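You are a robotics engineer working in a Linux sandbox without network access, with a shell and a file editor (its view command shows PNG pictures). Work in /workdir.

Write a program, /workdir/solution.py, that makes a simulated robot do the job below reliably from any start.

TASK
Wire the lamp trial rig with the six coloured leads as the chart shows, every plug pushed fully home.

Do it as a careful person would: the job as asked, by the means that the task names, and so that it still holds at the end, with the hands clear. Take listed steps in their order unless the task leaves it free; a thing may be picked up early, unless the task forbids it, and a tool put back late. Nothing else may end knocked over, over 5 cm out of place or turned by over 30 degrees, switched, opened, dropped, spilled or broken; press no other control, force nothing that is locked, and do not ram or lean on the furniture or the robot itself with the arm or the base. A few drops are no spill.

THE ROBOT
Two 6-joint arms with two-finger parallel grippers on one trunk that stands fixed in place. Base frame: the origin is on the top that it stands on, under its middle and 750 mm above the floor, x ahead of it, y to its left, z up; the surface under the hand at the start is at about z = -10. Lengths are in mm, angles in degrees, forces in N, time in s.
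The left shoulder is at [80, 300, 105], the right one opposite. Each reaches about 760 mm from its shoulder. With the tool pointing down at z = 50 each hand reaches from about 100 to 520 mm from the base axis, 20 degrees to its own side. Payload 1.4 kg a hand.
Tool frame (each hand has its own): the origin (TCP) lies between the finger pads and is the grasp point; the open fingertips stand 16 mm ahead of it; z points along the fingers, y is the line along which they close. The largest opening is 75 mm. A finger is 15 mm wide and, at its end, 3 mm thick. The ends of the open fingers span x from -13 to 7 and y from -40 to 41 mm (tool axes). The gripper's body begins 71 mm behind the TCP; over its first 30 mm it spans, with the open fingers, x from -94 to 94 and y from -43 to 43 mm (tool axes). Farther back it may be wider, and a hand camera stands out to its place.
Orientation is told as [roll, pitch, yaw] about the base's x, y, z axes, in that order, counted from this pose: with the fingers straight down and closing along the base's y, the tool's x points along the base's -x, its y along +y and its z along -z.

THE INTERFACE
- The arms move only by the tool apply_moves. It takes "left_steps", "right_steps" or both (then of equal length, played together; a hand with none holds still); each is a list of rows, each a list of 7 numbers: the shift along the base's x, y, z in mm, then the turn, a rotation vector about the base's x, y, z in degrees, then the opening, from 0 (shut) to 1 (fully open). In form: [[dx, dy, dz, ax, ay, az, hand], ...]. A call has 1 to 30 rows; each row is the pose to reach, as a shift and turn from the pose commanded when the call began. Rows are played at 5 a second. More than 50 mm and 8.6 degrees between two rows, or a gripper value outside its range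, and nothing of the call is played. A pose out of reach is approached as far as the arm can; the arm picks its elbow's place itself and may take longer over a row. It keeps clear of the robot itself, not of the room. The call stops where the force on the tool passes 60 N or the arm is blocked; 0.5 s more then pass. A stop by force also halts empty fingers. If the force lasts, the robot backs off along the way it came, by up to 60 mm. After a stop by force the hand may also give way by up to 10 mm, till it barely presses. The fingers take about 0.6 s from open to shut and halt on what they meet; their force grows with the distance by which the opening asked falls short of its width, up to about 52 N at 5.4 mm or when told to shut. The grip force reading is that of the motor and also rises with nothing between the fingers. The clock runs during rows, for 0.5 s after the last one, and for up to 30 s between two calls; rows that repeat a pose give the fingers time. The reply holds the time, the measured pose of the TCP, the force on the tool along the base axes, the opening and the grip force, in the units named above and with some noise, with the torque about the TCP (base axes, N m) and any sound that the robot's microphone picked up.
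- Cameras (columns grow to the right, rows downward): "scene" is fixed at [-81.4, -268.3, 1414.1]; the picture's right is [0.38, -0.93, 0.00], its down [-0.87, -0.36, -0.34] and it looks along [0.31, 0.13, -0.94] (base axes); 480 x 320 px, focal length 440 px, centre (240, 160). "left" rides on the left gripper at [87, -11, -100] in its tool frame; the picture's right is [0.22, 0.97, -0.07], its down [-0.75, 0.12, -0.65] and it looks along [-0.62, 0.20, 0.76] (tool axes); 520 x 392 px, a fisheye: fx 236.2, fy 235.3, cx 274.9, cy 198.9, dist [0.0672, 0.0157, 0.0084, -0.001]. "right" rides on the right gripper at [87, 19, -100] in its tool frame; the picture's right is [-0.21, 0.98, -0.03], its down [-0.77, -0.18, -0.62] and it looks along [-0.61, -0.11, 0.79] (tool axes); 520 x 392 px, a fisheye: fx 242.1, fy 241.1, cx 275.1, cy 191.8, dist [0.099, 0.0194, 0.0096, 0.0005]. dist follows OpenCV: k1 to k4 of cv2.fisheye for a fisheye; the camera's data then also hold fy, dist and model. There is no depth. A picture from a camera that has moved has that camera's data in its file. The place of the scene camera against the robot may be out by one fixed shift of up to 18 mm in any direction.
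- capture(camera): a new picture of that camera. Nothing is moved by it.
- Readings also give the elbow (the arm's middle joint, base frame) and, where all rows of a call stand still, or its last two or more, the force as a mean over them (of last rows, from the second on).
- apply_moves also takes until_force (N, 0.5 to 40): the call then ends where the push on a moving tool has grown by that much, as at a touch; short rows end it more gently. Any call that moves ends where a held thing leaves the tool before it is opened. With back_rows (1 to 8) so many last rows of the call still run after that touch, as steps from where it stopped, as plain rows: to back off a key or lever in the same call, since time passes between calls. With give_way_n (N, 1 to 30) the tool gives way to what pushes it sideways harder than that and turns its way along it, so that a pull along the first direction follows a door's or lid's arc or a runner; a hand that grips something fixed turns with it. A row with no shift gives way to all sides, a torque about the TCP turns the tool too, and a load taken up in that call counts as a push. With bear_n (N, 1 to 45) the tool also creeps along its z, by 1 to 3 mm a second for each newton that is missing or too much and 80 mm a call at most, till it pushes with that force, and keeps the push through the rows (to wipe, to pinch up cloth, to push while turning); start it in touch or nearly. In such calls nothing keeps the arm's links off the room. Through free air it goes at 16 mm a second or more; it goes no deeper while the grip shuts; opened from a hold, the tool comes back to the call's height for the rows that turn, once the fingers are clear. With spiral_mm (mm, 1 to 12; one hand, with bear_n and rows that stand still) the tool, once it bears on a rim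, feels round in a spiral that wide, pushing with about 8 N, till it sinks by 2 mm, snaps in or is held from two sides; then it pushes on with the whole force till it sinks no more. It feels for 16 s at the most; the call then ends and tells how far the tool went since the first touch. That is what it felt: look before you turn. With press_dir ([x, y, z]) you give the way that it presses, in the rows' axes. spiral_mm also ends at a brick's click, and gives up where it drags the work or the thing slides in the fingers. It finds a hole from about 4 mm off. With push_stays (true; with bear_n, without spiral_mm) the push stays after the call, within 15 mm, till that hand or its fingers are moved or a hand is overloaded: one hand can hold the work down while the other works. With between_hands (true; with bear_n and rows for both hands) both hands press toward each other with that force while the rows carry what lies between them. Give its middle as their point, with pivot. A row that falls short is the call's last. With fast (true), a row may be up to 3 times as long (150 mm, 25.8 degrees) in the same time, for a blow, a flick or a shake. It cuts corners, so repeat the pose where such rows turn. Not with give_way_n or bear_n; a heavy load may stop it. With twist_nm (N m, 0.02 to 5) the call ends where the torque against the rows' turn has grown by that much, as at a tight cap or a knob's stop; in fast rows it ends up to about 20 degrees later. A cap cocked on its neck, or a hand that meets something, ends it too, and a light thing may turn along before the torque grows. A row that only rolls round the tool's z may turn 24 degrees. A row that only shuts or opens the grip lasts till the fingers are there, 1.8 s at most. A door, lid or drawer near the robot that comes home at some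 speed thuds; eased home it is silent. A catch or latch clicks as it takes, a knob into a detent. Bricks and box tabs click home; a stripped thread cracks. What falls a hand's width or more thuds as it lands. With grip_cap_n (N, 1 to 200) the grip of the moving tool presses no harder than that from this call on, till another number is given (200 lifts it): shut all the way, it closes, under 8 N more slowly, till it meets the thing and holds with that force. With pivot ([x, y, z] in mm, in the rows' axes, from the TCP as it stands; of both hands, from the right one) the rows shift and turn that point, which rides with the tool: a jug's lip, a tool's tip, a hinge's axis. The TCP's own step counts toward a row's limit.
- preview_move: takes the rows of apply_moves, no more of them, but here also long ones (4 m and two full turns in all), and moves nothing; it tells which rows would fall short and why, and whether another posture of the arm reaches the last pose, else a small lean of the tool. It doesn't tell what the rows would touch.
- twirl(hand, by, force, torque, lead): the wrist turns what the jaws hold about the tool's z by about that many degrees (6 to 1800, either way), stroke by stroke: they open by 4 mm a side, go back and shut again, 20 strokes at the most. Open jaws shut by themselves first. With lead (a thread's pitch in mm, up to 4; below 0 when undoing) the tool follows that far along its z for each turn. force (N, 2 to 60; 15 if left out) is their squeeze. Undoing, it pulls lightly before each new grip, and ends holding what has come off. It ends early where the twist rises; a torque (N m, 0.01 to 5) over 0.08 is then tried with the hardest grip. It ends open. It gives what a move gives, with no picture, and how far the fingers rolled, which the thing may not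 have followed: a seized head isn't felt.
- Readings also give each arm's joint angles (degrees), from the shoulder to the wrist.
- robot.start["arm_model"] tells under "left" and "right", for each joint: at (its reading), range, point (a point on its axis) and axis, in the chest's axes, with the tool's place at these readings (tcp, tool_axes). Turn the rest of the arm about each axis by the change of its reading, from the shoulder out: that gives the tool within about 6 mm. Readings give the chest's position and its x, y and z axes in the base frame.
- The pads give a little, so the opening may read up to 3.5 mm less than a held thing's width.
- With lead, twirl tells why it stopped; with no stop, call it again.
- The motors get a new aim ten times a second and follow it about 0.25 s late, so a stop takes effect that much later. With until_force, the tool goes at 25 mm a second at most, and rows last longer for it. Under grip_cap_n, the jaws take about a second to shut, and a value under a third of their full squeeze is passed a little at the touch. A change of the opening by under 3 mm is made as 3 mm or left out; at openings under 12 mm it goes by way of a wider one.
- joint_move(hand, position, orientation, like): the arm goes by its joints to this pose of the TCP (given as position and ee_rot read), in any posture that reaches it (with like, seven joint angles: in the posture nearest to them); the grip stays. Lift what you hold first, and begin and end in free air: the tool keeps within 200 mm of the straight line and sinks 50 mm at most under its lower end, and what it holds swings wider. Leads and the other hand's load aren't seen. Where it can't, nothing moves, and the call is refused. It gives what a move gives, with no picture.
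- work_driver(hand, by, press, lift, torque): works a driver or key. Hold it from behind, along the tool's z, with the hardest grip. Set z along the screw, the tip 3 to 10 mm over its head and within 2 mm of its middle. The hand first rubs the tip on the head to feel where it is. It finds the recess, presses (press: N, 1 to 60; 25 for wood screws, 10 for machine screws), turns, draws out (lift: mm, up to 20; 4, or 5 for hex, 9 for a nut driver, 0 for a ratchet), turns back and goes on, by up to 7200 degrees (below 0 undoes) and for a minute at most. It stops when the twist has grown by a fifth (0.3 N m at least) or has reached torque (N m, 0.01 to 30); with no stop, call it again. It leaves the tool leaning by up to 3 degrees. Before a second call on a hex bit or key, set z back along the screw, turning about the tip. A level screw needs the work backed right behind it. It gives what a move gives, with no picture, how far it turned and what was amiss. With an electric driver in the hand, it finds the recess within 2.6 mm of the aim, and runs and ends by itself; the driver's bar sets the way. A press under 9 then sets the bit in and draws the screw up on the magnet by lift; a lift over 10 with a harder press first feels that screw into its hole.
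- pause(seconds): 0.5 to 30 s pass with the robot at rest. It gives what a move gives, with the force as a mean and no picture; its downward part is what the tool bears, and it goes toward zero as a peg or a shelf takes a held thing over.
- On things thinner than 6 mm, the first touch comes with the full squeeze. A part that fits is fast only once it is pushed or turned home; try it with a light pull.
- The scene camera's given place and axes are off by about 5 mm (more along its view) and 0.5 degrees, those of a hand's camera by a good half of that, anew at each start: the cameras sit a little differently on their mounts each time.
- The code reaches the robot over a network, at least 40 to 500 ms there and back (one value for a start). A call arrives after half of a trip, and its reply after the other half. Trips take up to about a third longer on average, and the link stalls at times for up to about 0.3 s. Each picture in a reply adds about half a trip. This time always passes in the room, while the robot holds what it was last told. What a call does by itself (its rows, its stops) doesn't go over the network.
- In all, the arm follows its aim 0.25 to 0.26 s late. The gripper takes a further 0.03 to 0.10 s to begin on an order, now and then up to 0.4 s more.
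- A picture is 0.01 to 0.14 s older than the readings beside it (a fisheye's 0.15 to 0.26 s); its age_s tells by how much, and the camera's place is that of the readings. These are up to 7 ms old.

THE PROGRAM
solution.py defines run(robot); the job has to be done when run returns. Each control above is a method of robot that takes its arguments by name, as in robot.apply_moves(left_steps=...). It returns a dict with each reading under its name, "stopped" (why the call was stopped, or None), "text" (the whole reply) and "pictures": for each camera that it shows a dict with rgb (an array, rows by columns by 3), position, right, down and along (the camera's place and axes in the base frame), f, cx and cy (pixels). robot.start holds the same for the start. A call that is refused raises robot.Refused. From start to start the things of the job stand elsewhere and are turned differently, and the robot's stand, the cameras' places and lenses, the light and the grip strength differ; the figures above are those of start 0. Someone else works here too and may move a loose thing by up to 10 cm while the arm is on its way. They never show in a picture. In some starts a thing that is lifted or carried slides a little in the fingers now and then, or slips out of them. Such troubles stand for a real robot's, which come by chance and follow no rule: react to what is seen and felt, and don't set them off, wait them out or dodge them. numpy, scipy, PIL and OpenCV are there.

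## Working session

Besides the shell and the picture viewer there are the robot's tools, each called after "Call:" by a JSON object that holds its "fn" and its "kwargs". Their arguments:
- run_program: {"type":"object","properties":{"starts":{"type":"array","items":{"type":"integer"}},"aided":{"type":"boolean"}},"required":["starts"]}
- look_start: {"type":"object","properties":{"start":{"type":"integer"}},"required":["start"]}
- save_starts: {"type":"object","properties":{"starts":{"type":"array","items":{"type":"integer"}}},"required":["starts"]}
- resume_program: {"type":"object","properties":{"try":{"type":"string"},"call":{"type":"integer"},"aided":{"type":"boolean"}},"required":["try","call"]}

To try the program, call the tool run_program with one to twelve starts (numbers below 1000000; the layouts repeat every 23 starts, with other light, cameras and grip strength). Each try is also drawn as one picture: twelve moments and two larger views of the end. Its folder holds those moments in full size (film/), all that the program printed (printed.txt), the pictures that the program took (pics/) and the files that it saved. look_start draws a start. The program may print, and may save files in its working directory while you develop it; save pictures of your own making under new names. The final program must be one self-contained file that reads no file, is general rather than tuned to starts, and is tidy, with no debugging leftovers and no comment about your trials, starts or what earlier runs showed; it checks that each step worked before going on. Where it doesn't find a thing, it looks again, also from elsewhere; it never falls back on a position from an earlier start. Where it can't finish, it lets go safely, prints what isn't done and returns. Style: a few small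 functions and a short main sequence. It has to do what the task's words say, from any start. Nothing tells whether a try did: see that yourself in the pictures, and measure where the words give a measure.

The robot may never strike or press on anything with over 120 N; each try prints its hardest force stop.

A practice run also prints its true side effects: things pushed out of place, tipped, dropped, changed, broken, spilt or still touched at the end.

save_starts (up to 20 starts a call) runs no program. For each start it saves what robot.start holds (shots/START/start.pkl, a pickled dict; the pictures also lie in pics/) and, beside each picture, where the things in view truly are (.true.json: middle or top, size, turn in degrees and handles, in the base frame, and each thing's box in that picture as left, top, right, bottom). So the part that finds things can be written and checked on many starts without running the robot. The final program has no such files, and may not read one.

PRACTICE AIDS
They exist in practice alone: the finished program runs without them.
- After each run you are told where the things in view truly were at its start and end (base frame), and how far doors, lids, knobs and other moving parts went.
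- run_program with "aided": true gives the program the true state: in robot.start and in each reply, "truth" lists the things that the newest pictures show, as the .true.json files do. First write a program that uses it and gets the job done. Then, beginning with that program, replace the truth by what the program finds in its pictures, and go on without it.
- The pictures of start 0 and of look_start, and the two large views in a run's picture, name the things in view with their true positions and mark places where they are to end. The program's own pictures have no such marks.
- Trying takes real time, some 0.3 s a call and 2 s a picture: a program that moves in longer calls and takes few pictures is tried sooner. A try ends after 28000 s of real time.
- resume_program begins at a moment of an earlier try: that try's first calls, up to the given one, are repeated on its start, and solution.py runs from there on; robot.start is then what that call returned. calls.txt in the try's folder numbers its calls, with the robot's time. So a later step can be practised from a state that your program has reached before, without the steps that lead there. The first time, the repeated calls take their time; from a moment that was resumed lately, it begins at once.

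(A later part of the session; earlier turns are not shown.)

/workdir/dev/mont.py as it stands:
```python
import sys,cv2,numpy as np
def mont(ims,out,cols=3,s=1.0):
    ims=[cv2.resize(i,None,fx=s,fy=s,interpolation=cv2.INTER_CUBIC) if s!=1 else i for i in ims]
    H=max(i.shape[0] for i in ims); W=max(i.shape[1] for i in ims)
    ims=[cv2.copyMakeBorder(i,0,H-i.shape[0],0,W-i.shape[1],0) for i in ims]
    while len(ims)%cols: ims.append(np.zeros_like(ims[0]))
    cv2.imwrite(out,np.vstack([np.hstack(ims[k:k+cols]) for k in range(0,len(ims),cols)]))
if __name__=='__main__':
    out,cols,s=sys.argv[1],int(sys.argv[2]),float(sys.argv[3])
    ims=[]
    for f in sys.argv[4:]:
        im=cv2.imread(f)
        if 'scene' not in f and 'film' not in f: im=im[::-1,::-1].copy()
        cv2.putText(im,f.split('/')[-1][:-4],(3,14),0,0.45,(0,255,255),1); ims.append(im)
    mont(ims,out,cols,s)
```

```bash
cd /workdir && cat src/d_arm.py src/e_cell.py
```

```text
# ---------------------------------------------------------------- moving an arm

LOWEST, HIGHEST = np.array([[-143, -80, 22, -85, -85, -115], [143, 110, 168, 85, 85, 115]])
STIFFNESS = np.radians([80, 80, 80, 10, 10, 10]) * 1000  # N mm per degree
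HAND_WEIGHT_AT = (-30, 0, -105)
FULL_OPENING = 75
# Spread of: joint zeros, camera mount, foot pose, sag per metre of lever, play.
ERROR_SPREAD = np.array([[2, 2, 2, 2, 2, 2], [3, 3, 3, .3, .3, .3], [3, 3, 3, 1, 1, .1],
                         [.1, 1, 1, 5, 5, 5], [.2, .05, .05, .1, .1, .1]])


class Trouble(Exception):
    """A step did not work out."""


def loads(joints):
    """The lever of the hand's weight on each joint, in metres."""
    return levers(joints, HAND_WEIGHT_AT)[:, 2] / 1000


def friction(joints):
    """How far each joint comes to rest short of its aim."""
    return (.25, .1, .4, .7, .7, .55) + abs(loads(joints)) * (0, 2.4, 1.4, 0, 0, 0)


def rows_needed(path, shift, angle):
    """For each step of a path of joint angles, if the tool goes by this shift or angle in a row."""
    tools = np.array([links(joints)[-1] for joints in path])
    steps = inv(tools[:-1]) @ tools[1:]
    turns = np.degrees(Rotation.from_matrix(steps[:, :3, :3]).magnitude())
    return np.max([length(steps[:, :3, 3]) / shift, turns / angle, abs(np.diff(path, axis=0)).max(1) / (1.5 * angle)], 0)


class Arm:
    """Joint angles are those of the motors; poses are where the tool truly is."""

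    def __init__(self, robot, name):
        self.robot, self.name, self.reply = robot, name, robot.start
        self.errors = np.zeros_like(ERROR_SPREAD)
        self.mount = inv(self.read_pose()) @ View(robot.start["pictures"][name]).pose
        self.joints = self.aim = joints_for(frame(-FEET[name]) @ self.read_pose())
        self.play = np.zeros(6)
        self.opening = FULL_OPENING
        self.aim_is_known = False
        self.heard = ""
        self.tip = None  # pose of the held plug's tip in the tool's axes
        self.taken_at = None  # pose of the tool when it took what it holds
        self.parked = np.array([80 * np.sign(FEET[name][1]), 10, 88, 77, 0, 0])

    def call(self, control, **arguments):
        try:
            return getattr(self.robot, control)(**arguments)
        except self.robot.Refused as refusal:
            raise Trouble(f"{control} was refused: {refusal}") from refusal

    def reading(self, key):
        return np.array(self.reply[f"{self.name}_{key}"])

    def read_pose(self):
        return nudge([*self.reading("position"), *self.reading("ee_rot")]) @ turn(1, 180)

    def note(self, read_pose):
        joints = joints_for(frame(-FEET[self.name]) @ read_pose)
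        self.play = np.clip(self.play + (joints - self.joints) / .15, -1, 1)
        self.joints = joints

    def foot(self):
        return frame(FEET[self.name]) @ nudge(self.errors[2])

    def bias(self, joints):
        return self.errors[0] + self.errors[3] * loads(joints)

    def pose_at(self, joints, play=0):
        return self.foot() @ links(joints + self.bias(joints) + self.errors[4] * play)[-1]

    def pose(self):
        return self.pose_at(self.joints, self.play)

    def balls(self, joints):
        balls = arm_balls(self.foot(), joints + self.errors[0])
        if self.tip is None:
            return balls
        return np.vstack([balls, [*(self.pose_at(joints) @ self.tip)[:3, 3], RADIUS]])

    def solve(self, pose, margin=0):
        """The joint angles for a pose, or None if it is out of reach."""
        joints = joints_for(inv(self.foot()) @ pose)
        if joints is None:
            return None
        joints = joints - self.bias(joints)
        return joints if np.all((LOWEST + margin < joints) & (joints < HIGHEST - margin)) else None

    def reach(self, pose):
        joints = self.solve(pose, margin=-4)
        if joints is None:
            raise Trouble(f"the {self.name} arm can't reach")
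        return joints

    def place_view(self, view):
        view.tool = self.pose_at(view.joints, view.play)
        view.pose = view.tool @ self.mount @ nudge(self.errors[1])
        return view

    def look(self):
        view = View(self.call("capture", camera=self.name)["pictures"][self.name])
        self.note(view.pose @ inv(self.mount))
        view.arm, view.joints, view.play, view.opening = self, self.joints, self.play, self.reading("width")
        return self.place_view(view)

    def rows(self, aims):
        start, tools = links(self.aim)[-1], np.array([links(aim)[-1] for aim in aims])
        turns = Rotation.from_matrix(tools[:, :3, :3] @ start[:3, :3].T).as_rotvec(degrees=True)
        for before, after in zip(turns, turns[1:]):
            if length(after - before) > 180:  # past half a turn
                after -= 360 * unit(after)
        openings = np.full(len(aims), self.opening / FULL_OPENING)
        return {f"{self.name}_steps": np.c_[tools[:, :3, 3] - start[:3, 3], turns, openings].tolist()}

    def refused_rows(self, aims):
        """The rows for these aims that the robot, which keeps clear of itself, would not play; and why."""
        text = self.call("preview_move", **self.rows(aims))["text"]
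        return [int(row) for row in re.findall(r"\d+", text.split("(")[0])], text

    def may_take(self, *postures):
        """Whether these postures, one after the other, are far enough from the robot's own body."""
        rows, why = self.refused_rows([*np.linspace(self.aim, postures[0], 10)[1:-1], *postures])
        return not ("body" in why and rows[-1] > 8 and (rows[0] > 6 or "another posture" not in why))

    def may_follow(self, path):
        aims = self.aims_for(path)
        return not self.refused_rows(aims[::len(aims) // 30 + 1])[0]

    def play_aims(self, aims, pace=1):
        """Gives the motors these joint angles as their aims, one for each row; long steps take more rows."""
        corners = np.array([self.aim, *np.clip(aims, LOWEST - 2.5, HIGHEST + 2.5)])
        aims = np.vstack([np.linspace(start, end, int(rows / pace) + 2)[1:] for start, end, rows
                          in zip(corners, corners[1:], rows_needed(corners, 45, 8))])
        for part in np.split(aims, range(30, len(aims), 30)):
            self.reply = self.call("apply_moves", **self.rows(part), fast=pace > 1)
            self.note(self.read_pose())
            self.aim = part[-1]
            self.heard += str(self.reply.get("heard", ""))
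            if self.reply["stopped"] or "out of reach" in self.reply["text"]:
                self.aim, self.aim_is_known = self.joints, False
                raise Trouble(f"the {self.name} arm stopped: {self.reply['stopped'] or 'out of reach'}")

    def aims_for(self, path):
        """For a list of joint angles, aims that lie beyond each by what the friction takes."""
        aims, last, ways = [], self.joints, np.clip((self.aim - self.joints) / friction(self.joints), -1, 1)
        for joints in path:
            moving = abs(joints - last) > .1
            ways, last = np.where(moving, np.sign(joints - last), ways), np.where(moving, joints, last)
            aims.append(np.clip(joints + ways * (friction(joints) - self.errors[4]), LOWEST - 2.5, HIGHEST + 2.5))
        return aims

    def follow(self, path, rest=3):
        aims = self.aims_for(path)
        self.play_aims(aims + aims[-1:] * rest)

    def arc(self, goal, bulge, step):
        """A path to these joint angles whose middle lies by bulge beside the straight way, or None."""
        between = (self.joints + goal) / 2
        ends = self.pose()[:3, 3], self.pose_at(goal)[:3, 3]
        via = sum(ends) / 2 + bulge
        middle = self.solve(frame(via, self.pose_at(between)[:3, :3]), margin=-3)
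        if middle is None:
            return None
        shares = np.linspace(0, 1, 21)[:, None]
        path = self.joints + shares * (goal - self.joints) + 4 * shares * (1 - shares) * (middle - between)
        path = np.clip(path, LOWEST - 2.5, HIGHEST + 2.5)
        rows = np.r_[0, np.cumsum(rows_needed(path, step, 6))]
        return interp1d(rows, path, axis=0)(np.linspace(0, rows[-1], int(rows[-1]) + 2)[1:])

    def slide(self, pose, step=15, rest=3):
        """A short straight move."""
        goal = self.reach(pose)
        path = self.arc(goal, 0, step)
        self.follow(np.linspace(self.joints, goal, 12) if path is None else path, rest)

    def run_up(self, pose, way):
        """Backs off, then comes along this way to a pose with every joint on the move, so that none sticks."""
        goal = self.reach(pose)
        stroke = goal - self.reach(frame(-way) @ pose)
        stroke = np.sign(stroke) * np.maximum(abs(stroke), .8)
        back = np.clip(1 + (self.pose() - pose)[:3, 3] @ way / (way @ way), 0, .7)
        self.follow([self.joints - back * stroke] * 2 + [goal - stroke, *np.linspace(goal - stroke, goal, 7)], rest=2)

    def push(self, rest, force):
        """Pushes for a moment with the held plug's tip, then aims at rest again."""
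        self.play_aims([rest + levers(self.joints, self.tip[:3, 3]) @ force / STIFFNESS] * 3 + [rest] * 3, pace=2)

    def grip(self, opening):
        self.opening = opening
        self.play_aims([self.aim] * 3)

    def renew_aim(self):
        """Rows count from the last aim; a move by joints to where the arm stands makes that known."""
        tool = frame(FEET[self.name]) @ links(self.joints)[-1] @ turn(1, 180)
        angles = Rotation.from_matrix(tool[:3, :3]).as_euler("xyz", degrees=True)
        self.reply = self.call("joint_move", hand=self.name, position=tool[:3, 3].tolist(), orientation=angles.tolist())
        self.aim, self.aim_is_known = self.joints, True
        self.note(self.read_pose())


# ---------------------------------------------------------------- the work place

FLOOR = 25  # height over the bench that is left to the leads
OPEN = 27  # opening of the fingers around a plug
STAND = [box(frame(), -20 * Z, 32 * Z, 54), box(frame(), 0 * Z, 95 * Z, 32), box(frame(), -40 * X, 1400 * Z, 18)]
STAND += [box(frame(foot), (-44, -110, -20), (44, 110, 3)) for foot in FEET.values()]
STAND += [box(frame(foot), 0 * Z, 70 * Z, 33) for foot in FEET.values()]


class Cell:
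    """The two arms, the rig, and what is known to be in its sockets."""

    def __init__(self, robot):
        self.arms = [Arm(robot, name) for name in FEET]
        self.filled, self.hints, self.views, self.laid = set(), {}, [], []
        self.plugs, self.clutter, self.contrast = [], np.full(BENCH_MAP.shape[:2], .2), 0 * BENCH_MAP
        self.margin = 30  # that the arms keep from everything on their way
        self.snap_force = 30  # by which a pin that is on its hole has begun to sink
        self.random = np.random.default_rng(0)
        self.rig = spot_rig([View(picture) for picture in robot.start["pictures"].values()])

    def note_bench(self, view):
        """Renews the list of loose plugs and the map of clutter; tells which points were seen well."""
        plane = BENCH_MAP + (self.rig.bench() + RADIUS) * Z
        seen = in_sight(view, plane, self.obstacles())
        well_seen = cv2.erode(seen.astype(np.uint8), np.ones((19, 19))) > 0
        if well_seen.any():
            found, contrast = find_plugs(view, plane, seen)
            self.contrast[seen], self.clutter[seen] = contrast[seen], length(contrast[seen]) > .25
            earlier = [plug for plug in self.plugs
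                       if not on_map(well_seen, plug.pose[:3, 3]) or any(apart(plug, new) < 6 for new in found)]
            self.plugs = []
            for plug in sorted(found + earlier, key=lambda plug: -plug.score):
                if all(apart(plug, kept) > (22 if plug.colour == kept.colour else 10) for kept in self.plugs):
                    self.plugs.append(plug)
        return well_seen

    def obstacles(self):
        return self.rig.boxes() + STAND + [box(self.rig.socket(name), -34 * X, 0 * X, 8) for name in self.filled]

    def other(self, arm):
        return self.arms[1 - self.arms.index(arm)]

    def clearance(self, arm, path, floor=FLOOR):
        """The gap between the arm and everything else, for each posture of a path."""
        balls = np.array([arm.balls(joints) for joints in path])
        centres, radii = balls[:, 3:, :3], balls[:, 3:, 3]
        fixed = box_distance(self.obstacles(), centres)
        other = self.other(arm).balls(self.other(arm).parked)
        return np.minimum((np.minimum(fixed, centres[..., 2] - self.rig.bench() - floor) - radii).min(1),
                          [min(ball_gap(each, other) - 35, own_gap(each)) for each in balls])

    def fits(self, arm, pose, gap, floor=FLOOR):
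        """The joint angles for a pose at which the arm keeps clear, or None."""
        joints = arm.solve(pose)
        return joints if joints is not None and self.clearance(arm, [joints], floor) >= gap else None

    def routes(self, arm, goal, step):
        """First the least bent ways that keep the margin, or gain it soon if they start or end closer."""
        first, last = self.clearance(arm, [arm.joints, goal]) - 2
        narrow = []
        for size in np.linspace(0, 200, 150):
            path = arm.arc(goal, size * unit(self.random.normal(size=3) + Z / 2), step)
            if path is not None:
                gain = 3 * np.arange(len(path))
                wanted = np.minimum(np.minimum(first + gain, last + gain[::-1]), self.margin)
                lack = (wanted - self.clearance(arm, path)).max()
                if lack <= 0:
                    yield path
                elif lack < self.margin / 2:
                    narrow.append((lack, size, path))
        yield from (path for _, _, path in sorted(narrow))

    def travel(self, arm, goal, step=35, rest=3):
        """Only one arm is out at a time."""
        if goal is not arm.parked:
            self.park(self.other(arm))
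        routes = self.routes(arm, goal, step)
        path = next(routes, None)
        if path is None:
            raise Trouble(f"no free way for the {arm.name} arm")
        if not arm.may_follow(path):
            path = next(filter(arm.may_follow, itertools.islice(routes, 7, None, 8)), path)
        arm.follow(path, rest)
        if not arm.aim_is_known:
            with suppress(Trouble):
                arm.renew_aim()

    def park(self, arm):
        if abs(arm.joints - arm.parked).max() > 5:
            self.travel(arm, arm.parked, rest=0)


# ---------------------------------------------------------------- measuring the rig and the arms

def softened(misses, scale):
    """Residuals in which those far beyond scale count for little."""
    size = length(misses)[:, None] / scale + 1e-9
    return (misses / scale * np.sqrt(np.log1p(size ** 2)) / size).ravel()


def mark_misses(view, rig, marks):
    return (unit(apply(inv(view.pose), rig.points(marks[:, 0], marks[:, 1]))) - marks[:, 2]) * view.focal[0]


def viewpoints(cell, arm, count):
    """Postures, as unlike as can be, from which the arm's camera sees the rig's front."""
    found = []
    for _ in range(3000):
        across, back, up, swing, tilt = cell.random.uniform((-450, -240, 30, -95, -10), (450, -70, 120, 95, 40))
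        pose = cell.rig.pose @ frame((across, back, up)) @ turn(2, 90 + swing) @ turn(1, 180 - tilt)
        if len(found) < 150 and abs(across - 1.5 * swing) < 430 and length(pose[:2, 3] - FEET[arm.name][:2]) < 500:
            joints = cell.fits(arm, pose, gap=35)
            found += [] if joints is None else [joints]
    chosen = found[:1]
    while len(chosen) < min(count, len(found)):
        chosen.append(found[cdist(found, chosen).min(1).argmax()])
    return sorted(chosen, key=lambda joints: joints[5] - joints[0])


def fit_errors(cell, tolerance):
    """Finds the rig's place and size and the arms' errors that best explain the marks in all views."""
    spread = np.r_[50, 50, 15, 5, .04, ERROR_SPREAD.ravel(), ERROR_SPREAD.ravel()]
    expected = np.r_[cell.rig.pose[:3, 3], heading(cell.rig.pose[:, 1]), 1, np.zeros(2 * ERROR_SPREAD.size)]

    def residuals(numbers):
        cell.rig = rig_at(*numbers[:5])
        for arm, errors in zip(cell.arms, numbers[5:].reshape(2, -1, 6)):
            arm.errors = errors.copy()
        misses = np.vstack([mark_misses(view.arm.place_view(view), cell.rig, view.marks) for view in cell.views])
        return np.r_[softened(misses, tolerance), (numbers - expected) / spread]

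    start = np.r_[expected[:4], cell.rig.size, np.ravel([arm.errors for arm in cell.arms])]
    residuals(least_squares(residuals, start, x_scale=spread, max_nfev=7).x)


def recognise_rig(cell):
    """Fits ever more closely; tells how many marks in a view lie just where the fit puts them, for the worse arm."""
    for arm in cell.arms:
        arm.errors = np.zeros_like(ERROR_SPREAD)
    for reach, tolerance in ((70, 25), (30, 10), (15, 4), (8, 2), (5, 1)):
        for view in cell.views:
            view.marks = (find_names if reach > 20 else find_marks)(view.arm.place_view(view), cell.rig, reach)
        fit_errors(cell, tolerance)
    return min(np.mean([np.sum(length(mark_misses(view, cell.rig, view.marks)) < 2)
                        for view in cell.views if view.arm is arm]) for arm in cell.arms)


def calibrate(cell):
    """Looks at the rig's front from many postures of each arm, and again if too little was recognised."""
    for enough in (5, 4, 3):
        for arm in cell.arms:
            arm.opening = OPEN
            for joints in viewpoints(cell, arm, 12):
                with suppress(Trouble):
                    cell.travel(arm, joints)
                    cell.views.append(arm.look())
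        if recognise_rig(cell) > enough:
            cell.margin = 15
            for view in cell.views:
                cell.note_bench(view)
            return
    raise Trouble("the rig was not recognised")


def open_holes(cell, marks):
    """The sockets whose holes are among these marks."""
    points = cell.rig.points(marks[:, 0], marks[:, 1])
    return {name for name in SOCKETS if np.any(length(points - cell.rig.socket(name)[:3, 3]) < 1)}


def check_sockets(cell):
    """Looks again from where the empty sockets were seen; one whose hole still shows is not filled."""
    unchecked = {name for view in cell.views for name in open_holes(cell, view.marks)}
    while unchecked:
        view = max(cell.views, key=lambda view: len(open_holes(cell, view.marks) & unchecked))
        unchecked -= open_holes(cell, view.marks)
        cell.travel(view.arm, view.joints)
        cell.filled -= open_holes(cell, find_marks(view.arm.look(), cell.rig, 5))


def see_socket(cell, view, name):
    """Where a socket is against the hand, by the marks around it."""
    marks = find_marks(view, cell.rig, 12)

    def rig(six):
        return Rig(view.tool @ nudge(six) @ inv(view.tool) @ cell.rig.pose, cell.rig.size)

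    def residuals(six):
        return np.r_[softened(mark_misses(view, rig(six), marks), .7), six / (4, 4, 4, .5, .5, .5)]

    return rig(least_squares(residuals, np.zeros(6)).x).socket(name)
```

```bash
cd /workdir && cat src/f_plan.py
```

```text
# ---------------------------------------------------------------- choosing how to take a plug

HOVER = frame(60 * Z)
ONTO_BENCH = frame(-6 * Z)
# grip: the tool's pose in the plug's axes; lean: the hand's turn about the plug as it is pushed in;
# room: how far the plug is drawn back from the socket for its run-up.
Grasp = namedtuple("Grasp", "arm grip lean room", defaults=[0, 0])


def grip_pose(tilt, back=0, flip=0):
    """The fingertips at the plug's underside, back mm behind its middle, the hand tilted back by tilt."""
    underside = frame((-back, 0, -RADIUS)) @ turn(2, flip)
    return underside @ turn(1, 180 - tilt) @ frame((-1 - 5 * np.sign(tilt), 0, -15))


PLUGGING_GRIPS = [grip_pose(tilt, back=7) for tilt in (36, 40)]
REVERSED_GRIPS = [grip_pose(tilt, back=5, flip=180) for tilt in (0, -10)]  # need no room behind, but see no socket
LEANS = [0], [-20, 20], [-40, 40], [-55, 55]
MOVING_GRIPS = [grip_pose(tilt, flip=flip) for tilt in (0, 20, -20, 35, -35) for flip in (0, 180)]


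def is_reversed(grasp):
    return grasp.grip[1, 1] < 0


def taking_posture(cell, grasp, pose, ask=False):
    """The joint angles with which a plug that lies at this pose is gripped, or None; ask: also ask the robot."""
    for lift, gap, floor in ((frame(), 3, -8), (HOVER, 6, FLOOR)):
        above = cell.fits(grasp.arm, lift @ pose @ grasp.grip, gap, floor)
        if above is None or own_gap(arm_balls(frame(), above)) < 12:
            return None
    joints = grasp.arm.solve(ONTO_BENCH @ pose @ grasp.grip)
    return None if ask and joints is not None and not grasp.arm.may_take(*np.linspace(above, joints, 4)) else joints


def plugging_pose(cell, grasp, socket, place=None):
    """The tool's pose with the plug's tip at this place from the socket, else where the socket is first looked at."""
    tip = cell.rig.socket(socket) @ frame(place or (-grasp.room, 0, 28))
    return tip @ turn(0, grasp.lean) @ inv(TIP) @ grasp.grip


def plugging_grasps(cell, socket):
    """The plainest grasps with which a plug can be pushed into this socket, the nearer arm first."""
    def works(grasp):
        *poses, beyond = (plugging_pose(cell, grasp, socket, place)
                          for place in (None, (-grasp.room - 6, 0, 0), (PIN, 0, 0), (20, 0, 40)))
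        postures = [cell.fits(grasp.arm, pose, gap=3) for pose in poses] + [grasp.arm.solve(beyond, margin=5)]
        return all(joints is not None for joints in postures) and grasp.arm.may_take(*postures[:2])

    arms = sorted(cell.arms, key=lambda arm: length(FEET[arm.name] - cell.rig.socket(socket)[:3, 3]))
    for grips, room, leans in itertools.product((PLUGGING_GRIPS, REVERSED_GRIPS), (20, 12, 6), LEANS):
        grasps = list(filter(works, itertools.starmap(Grasp, itertools.product(arms, grips, leans, [room]))))
        if grasps:
            return grasps
    raise Trouble(f"{socket} is out of reach")


def moving_grasps(cell, pose):
    """The grasps with which something that lies at this pose can be taken, each with its posture."""
    grasps = itertools.starmap(Grasp, itertools.product(cell.arms, MOVING_GRIPS))
    postures = [(grasp, taking_posture(cell, grasp, pose, ask=True)) for grasp in grasps]
    return [(grasp, joints) for grasp, joints in postures if joints is not None]


def swing(cell, pose, side):
    """How far a plug is turned away from the rig, counted the way round that leaves its lead unlooped.

    side is 1 for the lead's left end and -1 for its right one."""
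    return (heading(pose[:3, 0]) - heading(cell.rig.pose[:, 1]) - 90 * side + 180) % 360 - 180 + 90 * side


def turns_by(start, end, angle):
    """Whether the hand, between these postures, turns by that angle and not the other way round."""
    return start is not None and end is not None and abs((end - start) @ (1, 0, 0, 0, 0, -1) - angle) < 180


def carrying_grasp(cell, starts, place, angle):
    """The first of these grasps with which the hand can go on to this place, turning by angle, or None."""
    for grasp, start in starts:
        end = taking_posture(cell, grasp, place)
        if turns_by(start, end, angle) and grasp.arm.may_take(end):
            return grasp


def in_bow(cell, colour, spots, spare=0):
    """Which spots lie between the rig and the bow that this lead makes once it is wired."""
    left, right = (cell.rig.socket(name)[:3, 3] for name in CHART[colour])
    local = (spots - (left + right) / 2) @ cell.rig.pose[:3, :2]
    return length(local / (length(right - left) / 2 + 20 + spare, 140 + spare)) < 1


def fenced_in(cell, spots):
    """Which spots lie behind a wired lead; a plug lifted from there would be threaded through it."""
    return sum(in_bow(cell, colour, spots) * (cell.filled >= set(ends)) * 1 for colour, ends in CHART.items()) > 0


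def roomy(cell, spots):
    """Which spots lie in the open before the rig."""
    from_foot = np.min([length(spots - foot) for foot in FEET.values()], 0)
    before_rig = (apply(inv(cell.rig.pose), spots)[:, 1] < -70) & ~fenced_in(cell, spots)
    return before_rig & (160 < from_foot) & (from_foot < 500) & (length(spots) > 140) & (spots[:, 0] > 30)


def places_to_lay(cell, plug, socket, side, anchor):
    """Places for a plug and the turn to each; first those that are bare and bend its lead gently."""
    start, mouth = plug.pose[:3, 3], cell.rig.socket(socket)[:3, 3]
    spots = start + cell.random.uniform((-300, -300, 0), (300, 300, 0), (4000, 3))
    swings = cell.random.uniform(-150, 150, len(spots))
    turns = swings - swing(cell, plug.pose, side)
    bent = apply(plug.pose, 140 * (np.sinc(turns / 360)[:, None] * level(turns / 2) - X))
    costs = length(spots - bent) + .6 * abs(turns) + 1500 * on_map(cv2.blur(cell.clutter, (35, 35)), spots)
    for earlier in cell.laid[:-1]:  # places at which it didn't stay
        costs += 200 * (length(spots - earlier) < 100)
    allowed = roomy(cell, spots)
    if anchor is not None:
        allowed &= length(spots - anchor) < max(length(start - anchor), length(mouth - anchor))
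    return [(frame(spots[i], plug.pose[:3, :3]) @ turn(2, turns[i]), turns[i]) for i in np.argsort(costs) if allowed[i]]


def ways_to_plug(cell, plug, socket, side):
    for grasp in plugging_grasps(cell, socket):
        start = taking_posture(cell, grasp, plug.pose)
        end = grasp.arm.solve(plugging_pose(cell, grasp, socket))
        if turns_by(start, end, -swing(cell, plug.pose, side)) and grasp.arm.may_take(start):
            yield plug_in, grasp, plug, socket


def ways_to_move(cell, plug, socket, side, anchor):
    """Ways to lay a plug where it can be taken to its socket, if possible even after it has swung back."""
    def suits(place, spare, ask):
        swung = (place @ frame(-30 * X) @ turn(2, by) @ frame(30 * X) for by in (-spare, spare, 0))
        return all(any(taking_posture(cell, grasp, pose, ask) is not None for grasp in later) for pose in swung)

    starts, later = moving_grasps(cell, plug.pose), plugging_grasps(cell, socket)
    places = places_to_lay(cell, plug, socket, side, anchor) if starts else []
    for spare, (place, angle) in itertools.product((25, 5), places):
        grasp = suits(place, spare, ask=False) and carrying_grasp(cell, starts, place, angle)
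        if grasp and suits(place, spare, ask=True):
            yield move_plug, grasp, plug, place


def ways_to_drag(cell, colour, plug, anchor):
    """Ways to draw a plug into the open by its lead; plug is None if it is hidden."""
    if plug:
        look_at(cell, apply(plug.pose, -90 * X))
    middle = np.mean([cell.rig.socket(name)[:3, 3] for name in CHART[colour]], 0)
    near = length(BENCH_MAP - plug.pose[:3, 3]) < 250 if plug else length(BENCH_MAP - middle) < 550
    near &= box_distance(cell.obstacles(), BENCH_MAP) > 12
    poses = [frame((cell.rig.bench() + RADIUS) * Z) @ pose for pose in find_lead(cell.contrast * near[..., None], colour)]
    if not poses:
        return
    start = cell.rig.pose[:3, 3] if anchor is None else anchor
    end = (plug.pose if plug else max(poses, key=lambda pose: length(pose[:3, 3] - start)))[:3, 3]
    poses = [pose for pose in poses if not fenced_in(cell, pose[:3, 3])]
    for pose in sorted(poses, key=lambda pose: abs(length(pose[:3, 3] - end) - 70))[::4]:
        spots = pose[:3, 3] + cell.random.uniform((-200, -200, 0), (200, 200, 0), (400, 3))
        pulls = length(spots - end) - length(pose[:3, 3] - end)
        costs = length(spots - pose[:3, 3]) - .7 * pulls - 200 * roomy(cell, end + pulls[:, None] * unit(spots - end))
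        allowed = (pulls > 70) & roomy(cell, spots)
        if anchor is not None:
            allowed &= length(spots - anchor) < max(length(pose[:3, 3] - anchor), 130)
        starts = moving_grasps(cell, pose) if allowed.any() else []
        for place in (frame(spots[i], pose[:3, :3]) for i in np.argsort(costs) if allowed[i]):
            grasp = carrying_grasp(cell, starts, place, 0)
            if grasp:
                yield drag_lead, grasp, pose, place
                break
```

```bash
cd /workdir && cat src/g_task.py; cat dev/hook.py; cat dev/build.sh
```

```text
# ---------------------------------------------------------------- looking for plugs

def look_at(cell, spot):
    """Looks down on a spot of the bench; tells which points of the map were seen well."""
    postures = [(arm, arm.solve(frame(spot) @ turn(2, yaw) @ turn(1, 180 - tilt) @ frame((-25, 0, -140))))
                for arm in cell.arms for yaw in range(0, 360, 30) for tilt in (-35, -15, 5, 25)]
    for arm, joints in sorted((each for each in postures if each[1] is not None),
                              key=lambda each: length(each[1] - each[0].joints)):
        if cell.clearance(arm, [joints]) > 20 and arm.may_take(joints):
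            with suppress(Trouble):
                cell.travel(arm, joints)
                return cell.note_bench(arm.look())
    return np.zeros(cell.clutter.shape, bool)


def loose_plugs(cell, colour):
    return [plug for plug in cell.plugs if plug.colour == colour]


def forget(cell, plugs):
    cell.plugs = [plug for plug in cell.plugs if all(plug is not other for other in plugs)]


def search(cell, colour):
    """The loose plugs of a lead; looks over the bench till as many are surely known as there should be."""
    count = len(set(CHART[colour]) - cell.filled)
    middle = np.mean([MODULES[name.split()[0]][0] for name in CHART[colour]])
    offsets = grid(np.arange(-440, 441, 40), np.arange(-280, 161, 40), [0]).reshape(-1, 3)
    spots = apply(cell.rig.pose, offsets[length(offsets).argsort()] + (middle, -210, -SOCKET_HEIGHT))
    doubts = [plug.pose[:3, 3] for plug in loose_plugs(cell, colour) if plug.score < SURE]
    spots = np.vstack([*cell.hints.pop(colour, []), *doubts, spots[(box_distance(STAND, spots) > 10) & (spots[:, 0] > -100)]])
    while sum(plug.score > SURE for plug in loose_plugs(cell, colour)) < count and len(spots):
        spots = spots[~on_map(look_at(cell, spots[0]), spots) & (length(spots - spots[0]) > 70)]
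    return loose_plugs(cell, colour)[:count]


# ---------------------------------------------------------------- handling plugs

# Places to try, left of and over the hole; the wide ring is for a socket that can't be seen.
FEELING = [(0, .2), (0, 2.2), (0, -1.9), (-2.1, .2), (2.1, .2), (1.6, 1.8), (-1.6, -1.5), (-1.6, 1.8), (1.6, -1.5)]
WIDE_FEELING = FEELING + [*4 * level(range(0, 360, 30))[:, :2]]
PUSHES = 7, 17, 25, 32, 38, 43, 47  # in N


def holds_plug(arm):
    return 11.2 < arm.reading("width") < 14.3


def hover(cell, grasp, plug):
    """Looks at the plug from just over the place to grip it, and gives it as seen from there."""
    cell.travel(grasp.arm, grasp.arm.reach(HOVER @ plug.pose @ grasp.grip))
    forget(cell, [plug])
    cell.note_bench(grasp.arm.look())
    for seen in loose_plugs(cell, plug.colour):
        if apart(seen, plug) < 15 and seen.pose[:3, 0] @ plug.pose[:3, 0] > .9:
            return seen
    raise Trouble(f"the {plug.colour} plug is not where it was seen")


def pick_up(arm, pose):
    """Sets the fingers on the bench, shuts them and lifts."""
    arm.slide(frame(10 * Z) @ pose, rest=0)
    arm.slide(ONTO_BENCH @ pose, step=5, rest=2)
    arm.grip(0)
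    arm.taken_at = arm.pose()
    arm.slide(HOVER @ pose, rest=0)


def take(cell, grasp, plug):
    arm, plug = grasp.arm, hover(cell, grasp, plug)
    pick_up(arm, plug.pose @ grasp.grip)
    held = inv(arm.taken_at) @ plug.pose
    arm.tip = frame(held[:3, 3] * (1, 0, 1)) @ turn(1, heading((held[0, 0], -held[2, 0]))) @ TIP
    arm.tip = arm.tip @ turn(0, 180 * is_reversed(grasp))
    if not holds_plug(arm):
        raise Trouble(f"the {plug.colour} plug was not gripped")
    return plug


def release(arm, away):
    arm.tip = arm.taken_at = None
    arm.grip(22)
    arm.slide(frame(away) @ arm.pose(), rest=0)
    arm.opening = OPEN


def lay(cell, arm, pose):
    cell.travel(arm, arm.reach(HOVER @ pose), step=20, rest=0)
    arm.slide(pose, rest=1)
    release(arm, HOVER[:3, 3])


def move_plug(cell, grasp, plug, place):
    plug = take(cell, grasp, plug)
    lay(cell, grasp.arm, place @ grasp.grip)
    plug.pose[:] = place
    cell.laid.append(place[:3, 3])


def drag_lead(cell, grasp, pose, place):
    cell.travel(grasp.arm, grasp.arm.reach(HOVER @ pose @ grasp.grip))
    pick_up(grasp.arm, pose @ grasp.grip)
    if grasp.arm.reading("width") < .8:
        raise Trouble("the lead was not gripped")
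    lay(cell, grasp.arm, place @ grasp.grip)


def tip_from(mouth, arm):
    return (inv(mouth) @ arm.pose() @ arm.tip)[:3, 3]


def bring_tip(grasp, mouth, place, drift, tolerance):
    """Brings the pin's tip to a place from the mouth; drift, how far it lands from its aim, is renewed."""
    for _ in range(4):
        grasp.arm.run_up(mouth @ frame(place - drift) @ inv(grasp.arm.tip), (4 + .4 * grasp.room) * mouth[:3, 0])
        miss = tip_from(mouth, grasp.arm) - place
        drift += miss * (place[0] < 0, .8, .8)
        if length(drift) > 20:
            raise Trouble("the plug doesn't follow the hand")
        if length(miss[1:]) < tolerance:
            break


def push_in(cell, arm, mouth):
    """Pushes harder and harder as long as the pin sinks in straight; tells whether the plug snapped home."""
    arm.heard, lead, first = "", arm.aim - arm.joints, tip_from(mouth, arm)
    depths, moved = [], np.zeros(3)
    for force in PUSHES:
        astray = moved - np.clip(moved, (-99, -1.2, -1), (99, 1.2, .6))
        rest = arm.reach(mouth @ frame(first + moved - astray) @ inv(arm.tip)) + lead
        with suppress(Trouble):
            arm.push(rest, mouth[:3, :3] @ (force * X - astray))
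        if "snap" in arm.heard:
            cell.snap_force = min(cell.snap_force, force)
            return True
        moved = tip_from(mouth, arm) - first
        depths.append(moved[0])
        sinks = min(.07 * (force - 7), 1.8) <= depths[-1] - depths[0] < PIN + 3
        if not (sinks or force < cell.snap_force) or length(moved[1:]) > 5 or not holds_plug(arm):
            break
    return False


def seat(cell, grasp, mouth):
    """Pushes the plug home, with a new grip if it sticks part way in; tells whether the hole was hit."""
    arm = grasp.arm
    for _ in range(4):
        if push_in(cell, arm, mouth):
            return True
        with suppress(Trouble):
            arm.slide(mouth @ frame(-10 * X) @ inv(arm.tip), step=5)
        if holds_plug(arm) and tip_from(mouth, arm)[0] < -2:
            return False
        arm.grip(OPEN)
        arm.tip = inv(grasp.grip) @ TIP
        bring_tip(grasp, mouth, (PIN - 4, 0, -1.5), np.zeros(3), tolerance=1.2)
        arm.grip(0)
        if not holds_plug(arm):
            raise Trouble("the plug slipped out of the fingers")
    raise Trouble("the plug sticks part way in")


def plug_in(cell, grasp, plug, socket):
    plug = take(cell, grasp, plug)
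    arm, drift, lean = grasp.arm, np.zeros(3), turn(0, grasp.lean)
    as_taken, views = arm.tip, [arm.look()]
    cell.travel(arm, arm.reach(plugging_pose(cell, grasp, socket)), step=20, rest=0)
    views.append(arm.look())
    mouth = see_socket(cell, views[-1], socket) @ lean
    for offset in WIDE_FEELING if is_reversed(grasp) else FEELING:
        bring_tip(grasp, mouth, (-1 - .4 * grasp.room, 0, 0), drift, tolerance=5)
        views.append(arm.look())
        arm.tip = see_held(views[:1] if is_reversed(grasp) else views[-3:], as_taken)
        mouth = see_socket(cell, views[-1], socket) @ lean
        if not holds_plug(arm) or cell.fits(arm, mouth @ inv(arm.tip), gap=-10, floor=20) is None:
            raise Trouble(f"the plug for {socket} slipped")
        bring_tip(grasp, mouth, (2.5, *offset), drift, tolerance=1)
        if seat(cell, grasp, mouth):
            cell.filled.add(socket)
            cell.laid.clear()
            forget(cell, [plug])
            return release(arm, cell.rig.pose[:3, :3] @ (0, -10, 40))
    raise Trouble(f"the plug didn't go into {socket}")


def let_go(cell, arm):
    """Draws what the hand holds clear of the rig and lays it back where it was taken."""
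    for back in (25, 50):
        with suppress(Trouble):
            if arm.tip is not None and tip_from(cell.rig.pose, arm)[1] > -8:
                arm.slide(frame(-back * cell.rig.pose[:3, 1]) @ arm.pose(), step=8, rest=1)
    with suppress(Trouble):
        if arm.taken_at is not None and arm.opening == 0 and arm.reading("width") > .8:
            lay(cell, arm, arm.taken_at)
    with suppress(Trouble):
        if arm.opening < OPEN or arm.tip is not None:
            release(arm, 30 * Z)


# ---------------------------------------------------------------- the job

def next_steps(cell, colour):
    """What can be done next for a lead, the best first; each is a function and its arguments."""
    plugs = sorted(search(cell, colour), key=lambda plug: apply(inv(cell.rig.pose) @ plug.pose, 100 * X)[0])
    ends = [end for end in zip(plugs[:1] + plugs[-1:], CHART[colour], (1, -1)) if end[1] not in cell.filled]
    anchor = next((cell.rig.socket(name)[:3, 3] for name in CHART[colour] if name in cell.filled), None)
    for plug in plugs:
        if fenced_in(cell, plug.pose[:3, 3]):
            yield from itertools.islice(ways_to_drag(cell, colour, plug, anchor), 1)
    yield from itertools.islice((way for end in ends for way in ways_to_plug(cell, *end)), 2)
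    yield from itertools.islice((way for end in ends for way in ways_to_move(cell, *end, anchor)), 1)
    yield from ways_to_drag(cell, colour, next((plug for plug in plugs if plug.score > SURE), None), anchor)


def step(cell, colour, failures):
    """Does one step for a lead; from the second failure on, it chooses another each time."""
    steps = list(itertools.islice(next_steps(cell, colour), max(failures, 1)))
    if not steps:
        raise Trouble(f"no {colour} plug can be found and reached")
    action, *arguments = steps[-1]
    action(cell, *arguments)


def wire(cell, colour):
    """Works at a lead till both its plugs are home, or too much has failed."""
    failures = 0
    for _ in range(14):
        if cell.filled >= set(CHART[colour]) or failures > 4:
            return
        try:
            step(cell, colour, failures)
            failures = 0
        except Trouble as trouble:
            print(f"{colour} lead: {trouble}")
            failures += 1
            for arm in cell.arms:
                let_go(cell, arm)
        cell.hints[colour] = [plug.pose[:3, 3] for plug in loose_plugs(cell, colour)]
        forget(cell, loose_plugs(cell, colour))
        cell.contrast *= 0


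def precedence(cell, colour):
    """First the leads that would fence in no other plug, and of those the one nearest to the rig."""
    others = [plug for plug in cell.plugs if plug.colour != colour and plug.score > SURE]
    distances = [-(inv(cell.rig.pose) @ plug.pose)[1, 3] for plug in loose_plugs(cell, colour)[:2]]
    return sum(in_bow(cell, colour, plug.pose[:3, 3], spare=25) for plug in others), np.mean(distances or [np.inf])


def wire_all(cell):
    for _ in range(3):
        waiting = list(CHART)
        while waiting:
            waiting.sort(key=lambda colour: precedence(cell, colour))
            wire(cell, waiting.pop(0))
        with suppress(Trouble):
            check_sockets(cell)
        if cell.filled == set(SOCKETS):
            break


def run(robot):
    cell = Cell(robot)
    try:
        calibrate(cell)
        wire_all(cell)
    except Trouble as trouble:
        print(trouble)
    for arm in cell.arms:
        with suppress(Trouble):
            cell.park(arm)
    missing = sorted(set(SOCKETS) - cell.filled)
    print(f"Not done: no plug in {', '.join(missing)}." if missing else "All twelve plugs are home.")
import pickle as _pk, time as _t, traceback as _tb, copy as _cp, os as _os
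np.set_printoptions(precision=1,suppress=True,linewidth=200)
_count_previews=True; VIEWS=[]; CELLS=[]; CALLS=[]; SNAPS={}; EVENTS=[]; _f=open('dev.txt','w'); _t0=_t.time(); _stack=[]
def log(*a): print('%4d %4.0f v%d'%(len(CALLS),max([c[2].get('time_s',0) for c in CALLS[-3:]]+[0]),len(VIEWS)-1),*a,file=_f,flush=True)
_look=Arm.look
def _l(s): v=_look(s); v.call=len(CALLS); v.tip=s.tip; v.why=list(_stack); v.filled=set(CELLS[0].filled); VIEWS.append(v); return v
Arm.look=_l
_mt=Arm.may_take
def _m(s,*j): r=_mt(s,*j); EVENTS.append(('may_take',len(CALLS),len(CALLS),[s.name,s.aim,j[-1]],r)); r or log('refusal'); return r
_mf=Arm.may_follow
def _m2(s,p): r=_mf(s,p); r or log('R'); return r
Arm.may_follow=_m2
Arm.may_take=_m
_ci=Cell.__init__
def _c(s,r): CELLS.append(s); _ci(s,r)
Cell.__init__=_c
def _s(a):
    if isinstance(a,Plug): return '%s%s %.2f'%(a.colour,_s(a.pose),a.score)
    if isinstance(a,Grasp): return '%s(t%.0f,l%d)'%(a.arm.name,np.degrees(np.arctan2(a.grip[0,2],-a.grip[2,2])),a.lean)+('R%d'%a.room if 0<a.room<20 else '')+'F'*int(a.grip[1,1]<0)
    if isinstance(a,Arm): return a.name
    if isinstance(a,(Cell,View)): return ''
    if isinstance(a,np.ndarray): return '(%.0f,%.0f,%.0f|%.0f)'%(*a[:3,3],heading(a[:3,0])) if a.shape==(4,4) else str(a) if a.size<8 else ''
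    if isinstance(a,(tuple,list)): return '['+' '.join(filter(None,map(_s,a)))+']'
    return '%.2f'%a if isinstance(a,float) else str(a)
def _plain(a):
    if isinstance(a,Arm): return a.name
    if isinstance(a,(Cell,View)): return None
    if isinstance(a,(tuple,list)): return [_plain(x) for x in a]
    return None if isinstance(a,np.ndarray) and a.size>1000 else a
def _state(c):
    d={k:_cp.deepcopy(v) for k,v in c.__dict__.items() if k not in('arms','plugs','views','contrast')}; d['clutter']=d['clutter'].astype(np.float16); d['views']=[(v.arm.name,v.joints,v.marks) for v in c.views]; d['rig']=tuple(c.rig)
    return dict(cell=d,plugs=[tuple(p) for p in c.plugs],arms=[{k:_cp.deepcopy(v) for k,v in a.__dict__.items() if k not in('robot','reply')} for a in c.arms])
def _wrap(n):
    g=globals()[n]
    def f(*a,**k):
        if n=='step' and _t.time()-_t0>3000: raise RuntimeError('dev time limit')
        if n=='step': SNAPS[len(CALLS)]=_state(a[0]); log('== step',_s(a))
        if n in('plug_in','move_plug','drag_lead'): log('plan',n,_s(a[2]),_s(a[1]),_s(a[3]))
        _stack.append(n); c0=len(CALLS)
        try: r=g(*a,**k)
        except Trouble as e:
            if n=='step': log('TROUBLE',e)
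            raise
        finally: _stack.pop()
        EVENTS.append((n,c0,len(CALLS),_plain(a),_plain(r)))
        if n=='take': log(n,a[1].arm.reading('width'),a[1].arm.tip[:3,3])
        elif n=='push_in': log(n,r)
        elif n not in('step','bring_tip','plug_in','move_plug','drag_lead'): log(n,_s(a) if n in('look_at',) else '',_s(r))
        return r
    globals()[n]=f
for _n in 'step hover take push_in look_at lay plug_in move_plug drag_lead let_go bring_tip check_sockets'.split():
    if _n in globals(): _wrap(_n)
_ss=see_socket
def see_socket(c,v,n):
    r=_ss(c,v,n); a=v.arm
    if a.tip is not None: log('    F',1.5 if 'bring_tip' in _stack else 0,'tip',tip_from(r,a))
    return r
_sh=see_held
def see_held(v,t):
    r=_sh(v,t); d=inv(t)@r; log('held(%.1f,%.1f,%.0f)'%(*d[1:3,3],np.degrees(d[2,0]))); return r
_tf=tip_from
def tip_from(m,a):
    r=_tf(m,a)
    if _stack[-1] in('bring_tip','push_in'): log('    F',1.5 if _stack[-1]=='bring_tip' else 'p','tip',r)
    return r
class _R:
    def __init__(s,r): s.r=r; s.start=r.start; s.Refused=r.Refused
    def __getattr__(s,n):
        def f(**k):
            r=getattr(s.r,n)(**k)
            if n=='preview_move':
                if _count_previews: CALLS.append((n,{},{'text':r['text']}))
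                return r
            CALLS.append((n,k,{a:b for a,b in r.items() if a!='pictures'}))
            x={a:r[a] for a in set(r)-set(s.start) if 'mean' not in a and 'allow' not in a and 'hardest' not in a and a not in('taken','truth','stops so far')}
            if x or r['stopped']: log('EXTRA',x,r['stopped'])
            return r
        return f
_run=run
def _resume(robot,name,call):
    S=_pk.load(open(f'/workdir/runs/{name}/log.pkl','rb'))['snaps'][call]; c=Cell.__new__(Cell); c.__dict__.update(S['cell']); c.clutter=c.clutter.astype(float); c.rig=Rig(*c.rig); CELLS.append(c)
    c.plugs=[Plug(*p) for p in S['plugs']]; c.arms=[]
    for d in S['arms']: a=Arm.__new__(Arm); a.__dict__.update(d); a.robot=robot; a.reply=robot.start; c.arms.append(a)
    CALLS.extend([('old',{},{})]*call); c.contrast=0*BENCH_MAP
    c.views=[type('V',(),dict(arm=c.arms[n=='right'],joints=j,marks=m)) for n,j,m in c.views]; wire_all(c)
    for a in c.arms: c.park(a)
def run(robot):
    try: _resume(_R(robot),*RESUME) if 'RESUME' in globals() else _run(_R(robot))
    except Exception as e: log(_tb.format_exc()); print('CRASH',repr(e))
    finally:
        c=CELLS[0]; log('end',sorted(set(SOCKETS)-c.filled),'real %.0f'%(_t.time()-_t0))
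        _pk.dump(dict(numbers=[*c.rig.pose[:3,3],heading(c.rig.pose[:,1]),c.rig.size],errors=[a.errors for a in c.arms],calls=CALLS,start=robot.start,snaps=SNAPS,events=EVENTS,
                      views=[dict(v.__dict__,arm=v.arm.name,rgb=None) for v in VIEWS]),open('log.pkl','wb'))
#!/bin/sh
cd /workdir; cat src/*.py "$@" > solution.py; python3 -m py_compile solution.py; rm -rf __pycache__; wc -l solution.py; date
```

```bash
cd /workdir && cat dev/ed.py dev/sm.py dev/lib.py dev/t_lead.py dev/t_calls.py; ls dev runs
```

```text
import re,glob
def sub(f,a,b,all=False):
    f=glob.glob(f'/workdir/src/{f}*.py')[0] if '/' not in f else f
    s=open(f).read(); assert a in s,(f,a); assert all or s.count(a)==1,(f,a,'many'); open(f,'w').write(s.replace(a,b))
def redef(f,name,text):
    """Replaces a function or method."""
    f=glob.glob(f'/workdir/src/{f}*.py')[0]; L=open(f).read().split('\n')
    i=[k for k,l in enumerate(L) if re.match(r'\s*def %s\('%name,l)]; assert len(i)==1,(name,i); i=i[0]; ind=len(L[i])-len(L[i].lstrip()); j=i+1
    while j<len(L) and (not L[j].strip() or len(L[j])-len(L[j].lstrip())>ind): j+=1
    while not L[j-1].strip(): j-=1
    new=text.strip('\n').split('\n') if text.strip() else []
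    if not new:
        while j<len(L)-1 and not L[j].strip(): j+=1
    open(f,'w').write('\n'.join(L[:i]+new+L[j:]))
"""One line for each step of a try: sm.py RUN [first call] [last call] [f]"""
import sys,re
a=sys.argv; lo=int(a[2]) if len(a)>2 else 0; hi=int(a[3]) if len(a)>3 else 1e9; F=len(a)>4; o=''
for l in open(f'/workdir/runs/{a[1]}/dev.txt'):
    m=re.match(r'\s*(\d+)\s+(\d+) v(-?\d+) +(.*)',l)
    if not m or not lo<=int(m[1])<=hi: continue
    t=re.sub(' +',' ',m[4]); w=t.split()
    if w[0]=='==': o+='\n%s v%s %s'%(m[1],m[3],w[2][1:4])
    elif w[0]=='plan': o+=' '+re.sub(r'^plug_in [a-z]+|_plug [a-z]+|_lead |,-?\d+(?=\|)|,l0|eft|ight','',t[5:])
    elif w[0]=='refusal': o+='~'
    elif w[0]=='R': o+='^'
    elif w[0].startswith('held') and not F: o+='' if max(map(abs,eval(t[4:])))<3 else ' '+t
    elif w[0]=='look_at': o+='.'
    elif w[0]=='hover': o+=' h%s:%s'%(m[3],w[-1][-3:] if w[1]!='None' else 'no')
    elif w[0]=='take': o+=' w'+w[1]
    elif w[0]=='F': o+=' '+t[2:].replace(' tip ','').replace('1.5[','t[') if F else {'0':'','1.5':'t'}.get(w[1],'p')
    elif w[0]=='push_in': o+=' IN' if w[-1]=='True' else '|'
    elif w[0]=='EXTRA': o+='' if 'snap' in t or ('stopped' in t and 'leant' not in t) or t[8:15]=='hardest' else ' '+t[6:50]
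    elif w[0]=='TROUBLE': o+=' !'+re.sub(r'the |stopped in | \(.*\)|; the comm.*','',t[8:])
    elif w[0]!='let_go': o+=' '+t.replace(' None','')
o=re.sub(r"\{'(left|right) hand out of reach, approached as far ?",'<OOR>',o); o=re.sub('~{3,}','~~~',o)
o=re.sub(r'\^{4,}',lambda m:'^x%d'%len(m[0]),o)
print(re.sub(r'\.{4,}',lambda m:'.x%d'%len(m[0]),o))
import os; os.environ['OPENBLAS_NUM_THREADS']='1'
import sys,glob,pickle,json,time; sys.path.insert(0,'/workdir/dev')
for _f in sorted(glob.glob('/workdir/src/*.py')): exec(compile(open(_f).read(),_f,'exec'))
from mont import mont
from cam import load,truth
np.set_printoptions(precision=2,suppress=True,linewidth=170)
def calviews(f):
    x,D=pickle.load(open(f,'rb')); S=[]
    for d in D: v=View.__new__(View); v.__dict__.update(d); S.append(v)
    return x,S
def loadrun(run):
    """A cell and the views of a logged try."""
    D=pickle.load(open(f'/workdir/runs/{run}/log.pkl','rb')); g=globals(); old=g['spot_rig']; g['spot_rig']=lambda v:rig_at(*D['numbers'])
    c=Cell(type('R',(),dict(start=D['start'] if 'scene' in D['start'].get('pictures',{}) else load(int(run.split('start')[1]))))); g['spot_rig']=old; c.margin=15
    for a,e in zip(c.arms,D['errors']): a.errors=e
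    V=[]
    for d in D['views']: v=View.__new__(View); v.__dict__.update(d); v.arm=c.arms[d['arm']=='right']; V.append(v)
    F=[f for f in sorted(glob.glob(f'/workdir/runs/{run}/pics/*.png'),key=lambda f:int(os.path.basename(f).split('_')[0])) if 'scene' not in f][-len(V):]
    for v,f in zip(V,F):
        v.file=f; assert v.arm.name in os.path.basename(f)
        if v.rgb is None: v.rgb=cv2.imread(f)[...,::-1].copy()
    c.D=D
    return c,V,D['calls']
def show(V,idx,out='/workdir/v/a.png',cols=4,s=1.,crop=None,draw=None):
    ims=[]
    for i in idx:
        im=(255*(V[i].rgb[...,::-1]/255.)**.75).astype(np.uint8); im=cv2.resize(im,None,fx=s,fy=s,interpolation=cv2.INTER_CUBIC)
        if draw:
            for p,col in draw(V[i]):
                for q in V[i].pixels(p).reshape(-1,2): cv2.circle(im,tuple(((q+.5)*s).astype(int)),1,col,-1)
        if crop:
            x,y=(V[i].pixels(apply(V[i].tool,(0,0,15)))*s).astype(int); w,h=int(crop[0]*s/2),int(crop[1]*s/2); im=im[y-h:y+h,x-w:x+w]
        im=im[::-1,::-1].copy(); cv2.putText(im,str(i),(3,14),0,.5,(0,255,255),1); ims.append(im)
    mont(ims,out,cols)
exec(open('/workdir/dev/lib.py').read())
ims=[]
COL=dict(brown=(30,80,150),black=(0,0,0),purple=(255,0,160),red=(0,0,255),yellow=(0,255,255),white=(255,255,255))
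for run in sys.argv[1:]:
    c,V,C=loadrun(run); t=time.time()
    for v in V[:24]: c.note_bench(v)
    im=cv2.cvtColor((150-np.clip(length(c.contrast)*150,0,60)).astype(np.uint8),cv2.COLOR_GRAY2BGR); print(time.time()-t); t=time.time()
    for n in COL:
        for p in find_lead(c.contrast,n): cv2.circle(im,tuple(((p[:2,3]-BENCH_MAP[0,0,:2])/2).astype(int)[::-1]),1,COL[n],-1)
    print(time.time()-t)
    for p in c.plugs: cv2.circle(im,tuple(((p.pose[:2,3]-BENCH_MAP[0,0,:2])/2).astype(int)[::-1]),8,COL[p.colour],1+(p.score>SURE))
    ims.append(im[400:20:-1,780:60:-1].copy())
mont(ims,'v/a.png',2)
import sys,pickle
C=pickle.load(open(f'/workdir/runs/{sys.argv[1]}/log.pkl','rb'))['calls']
for i in range(int(sys.argv[2]),int(sys.argv[3])):
    n,k,r=C[i]
    if n in('apply_moves','joint_move'):
        a=k.get('hand') or ('left' if 'left_steps' in k else 'right')
        print(i,a[0],len(k.get(a+'_steps',[])),'F'*bool(k.get('fast')),r[a+'_position'],r[a+'_ee_rot'],'w',r[a+'_width'],'g',r[a+'_grasp_force'],'f',[round(x) for x in r[a+'_ft_force']],r.get('heard',''),(r['stopped'] or '')[:70])
dev:
build.sh
cal0.pkl
cal23.pkl
cam.py
crop.py
e10.py
e11.py
e12.py
e2.py
e3.py
e4.py
e5.py
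e6.py
e7.py
e8.py
e9.py
ed.py
fake.py
fitkin.py
front.png
hook.py
kin.py
lib.py
mont.py
pnp_truth.py
rigmeasure.py
rigs.pkl
sfm.py
sm.py
t.py
t_blk.py
t_cal.py
t_cal2.py
t_cal3.py
t_calls.py
t_chart.py
t_chart2.py
t_col.py
t_col2.py
t_det.py
t_dim.py
t_f.py
t_held.py
t_in.py
t_lay.py
t_lead.py
t_o.py
t_ov.py
t_p.py
t_plan.py
t_plan2.py
t_push.py
t_push2.py
t_push3.py
t_reach.py
t_sc.py
t_sc2.py
t_self.py
t_spot.py
t_why.py

runs:
003_start0
004_start0
005_start0
005_start23
006_start0
007_start0
008_start0
008_start2
008_start3
009_start0
009_start2
010_start2
011_start0
012_start0
013_start0
014_start0
015_start1
015_start2
015_start3
015_start4
015_start5
015_start6
016_start3
016_start4
017_start3
018_start3
019_start3
019_start4
019_start7
020_start3
021_start7
022_start7
023_start1
023_start15
023_start22
023_start6
024_start1
024_start12
024_start20
024_start22
025_start46
025_start47
025_start48
025_start51
025_start53
025_start66
026_start70
026_start89
```

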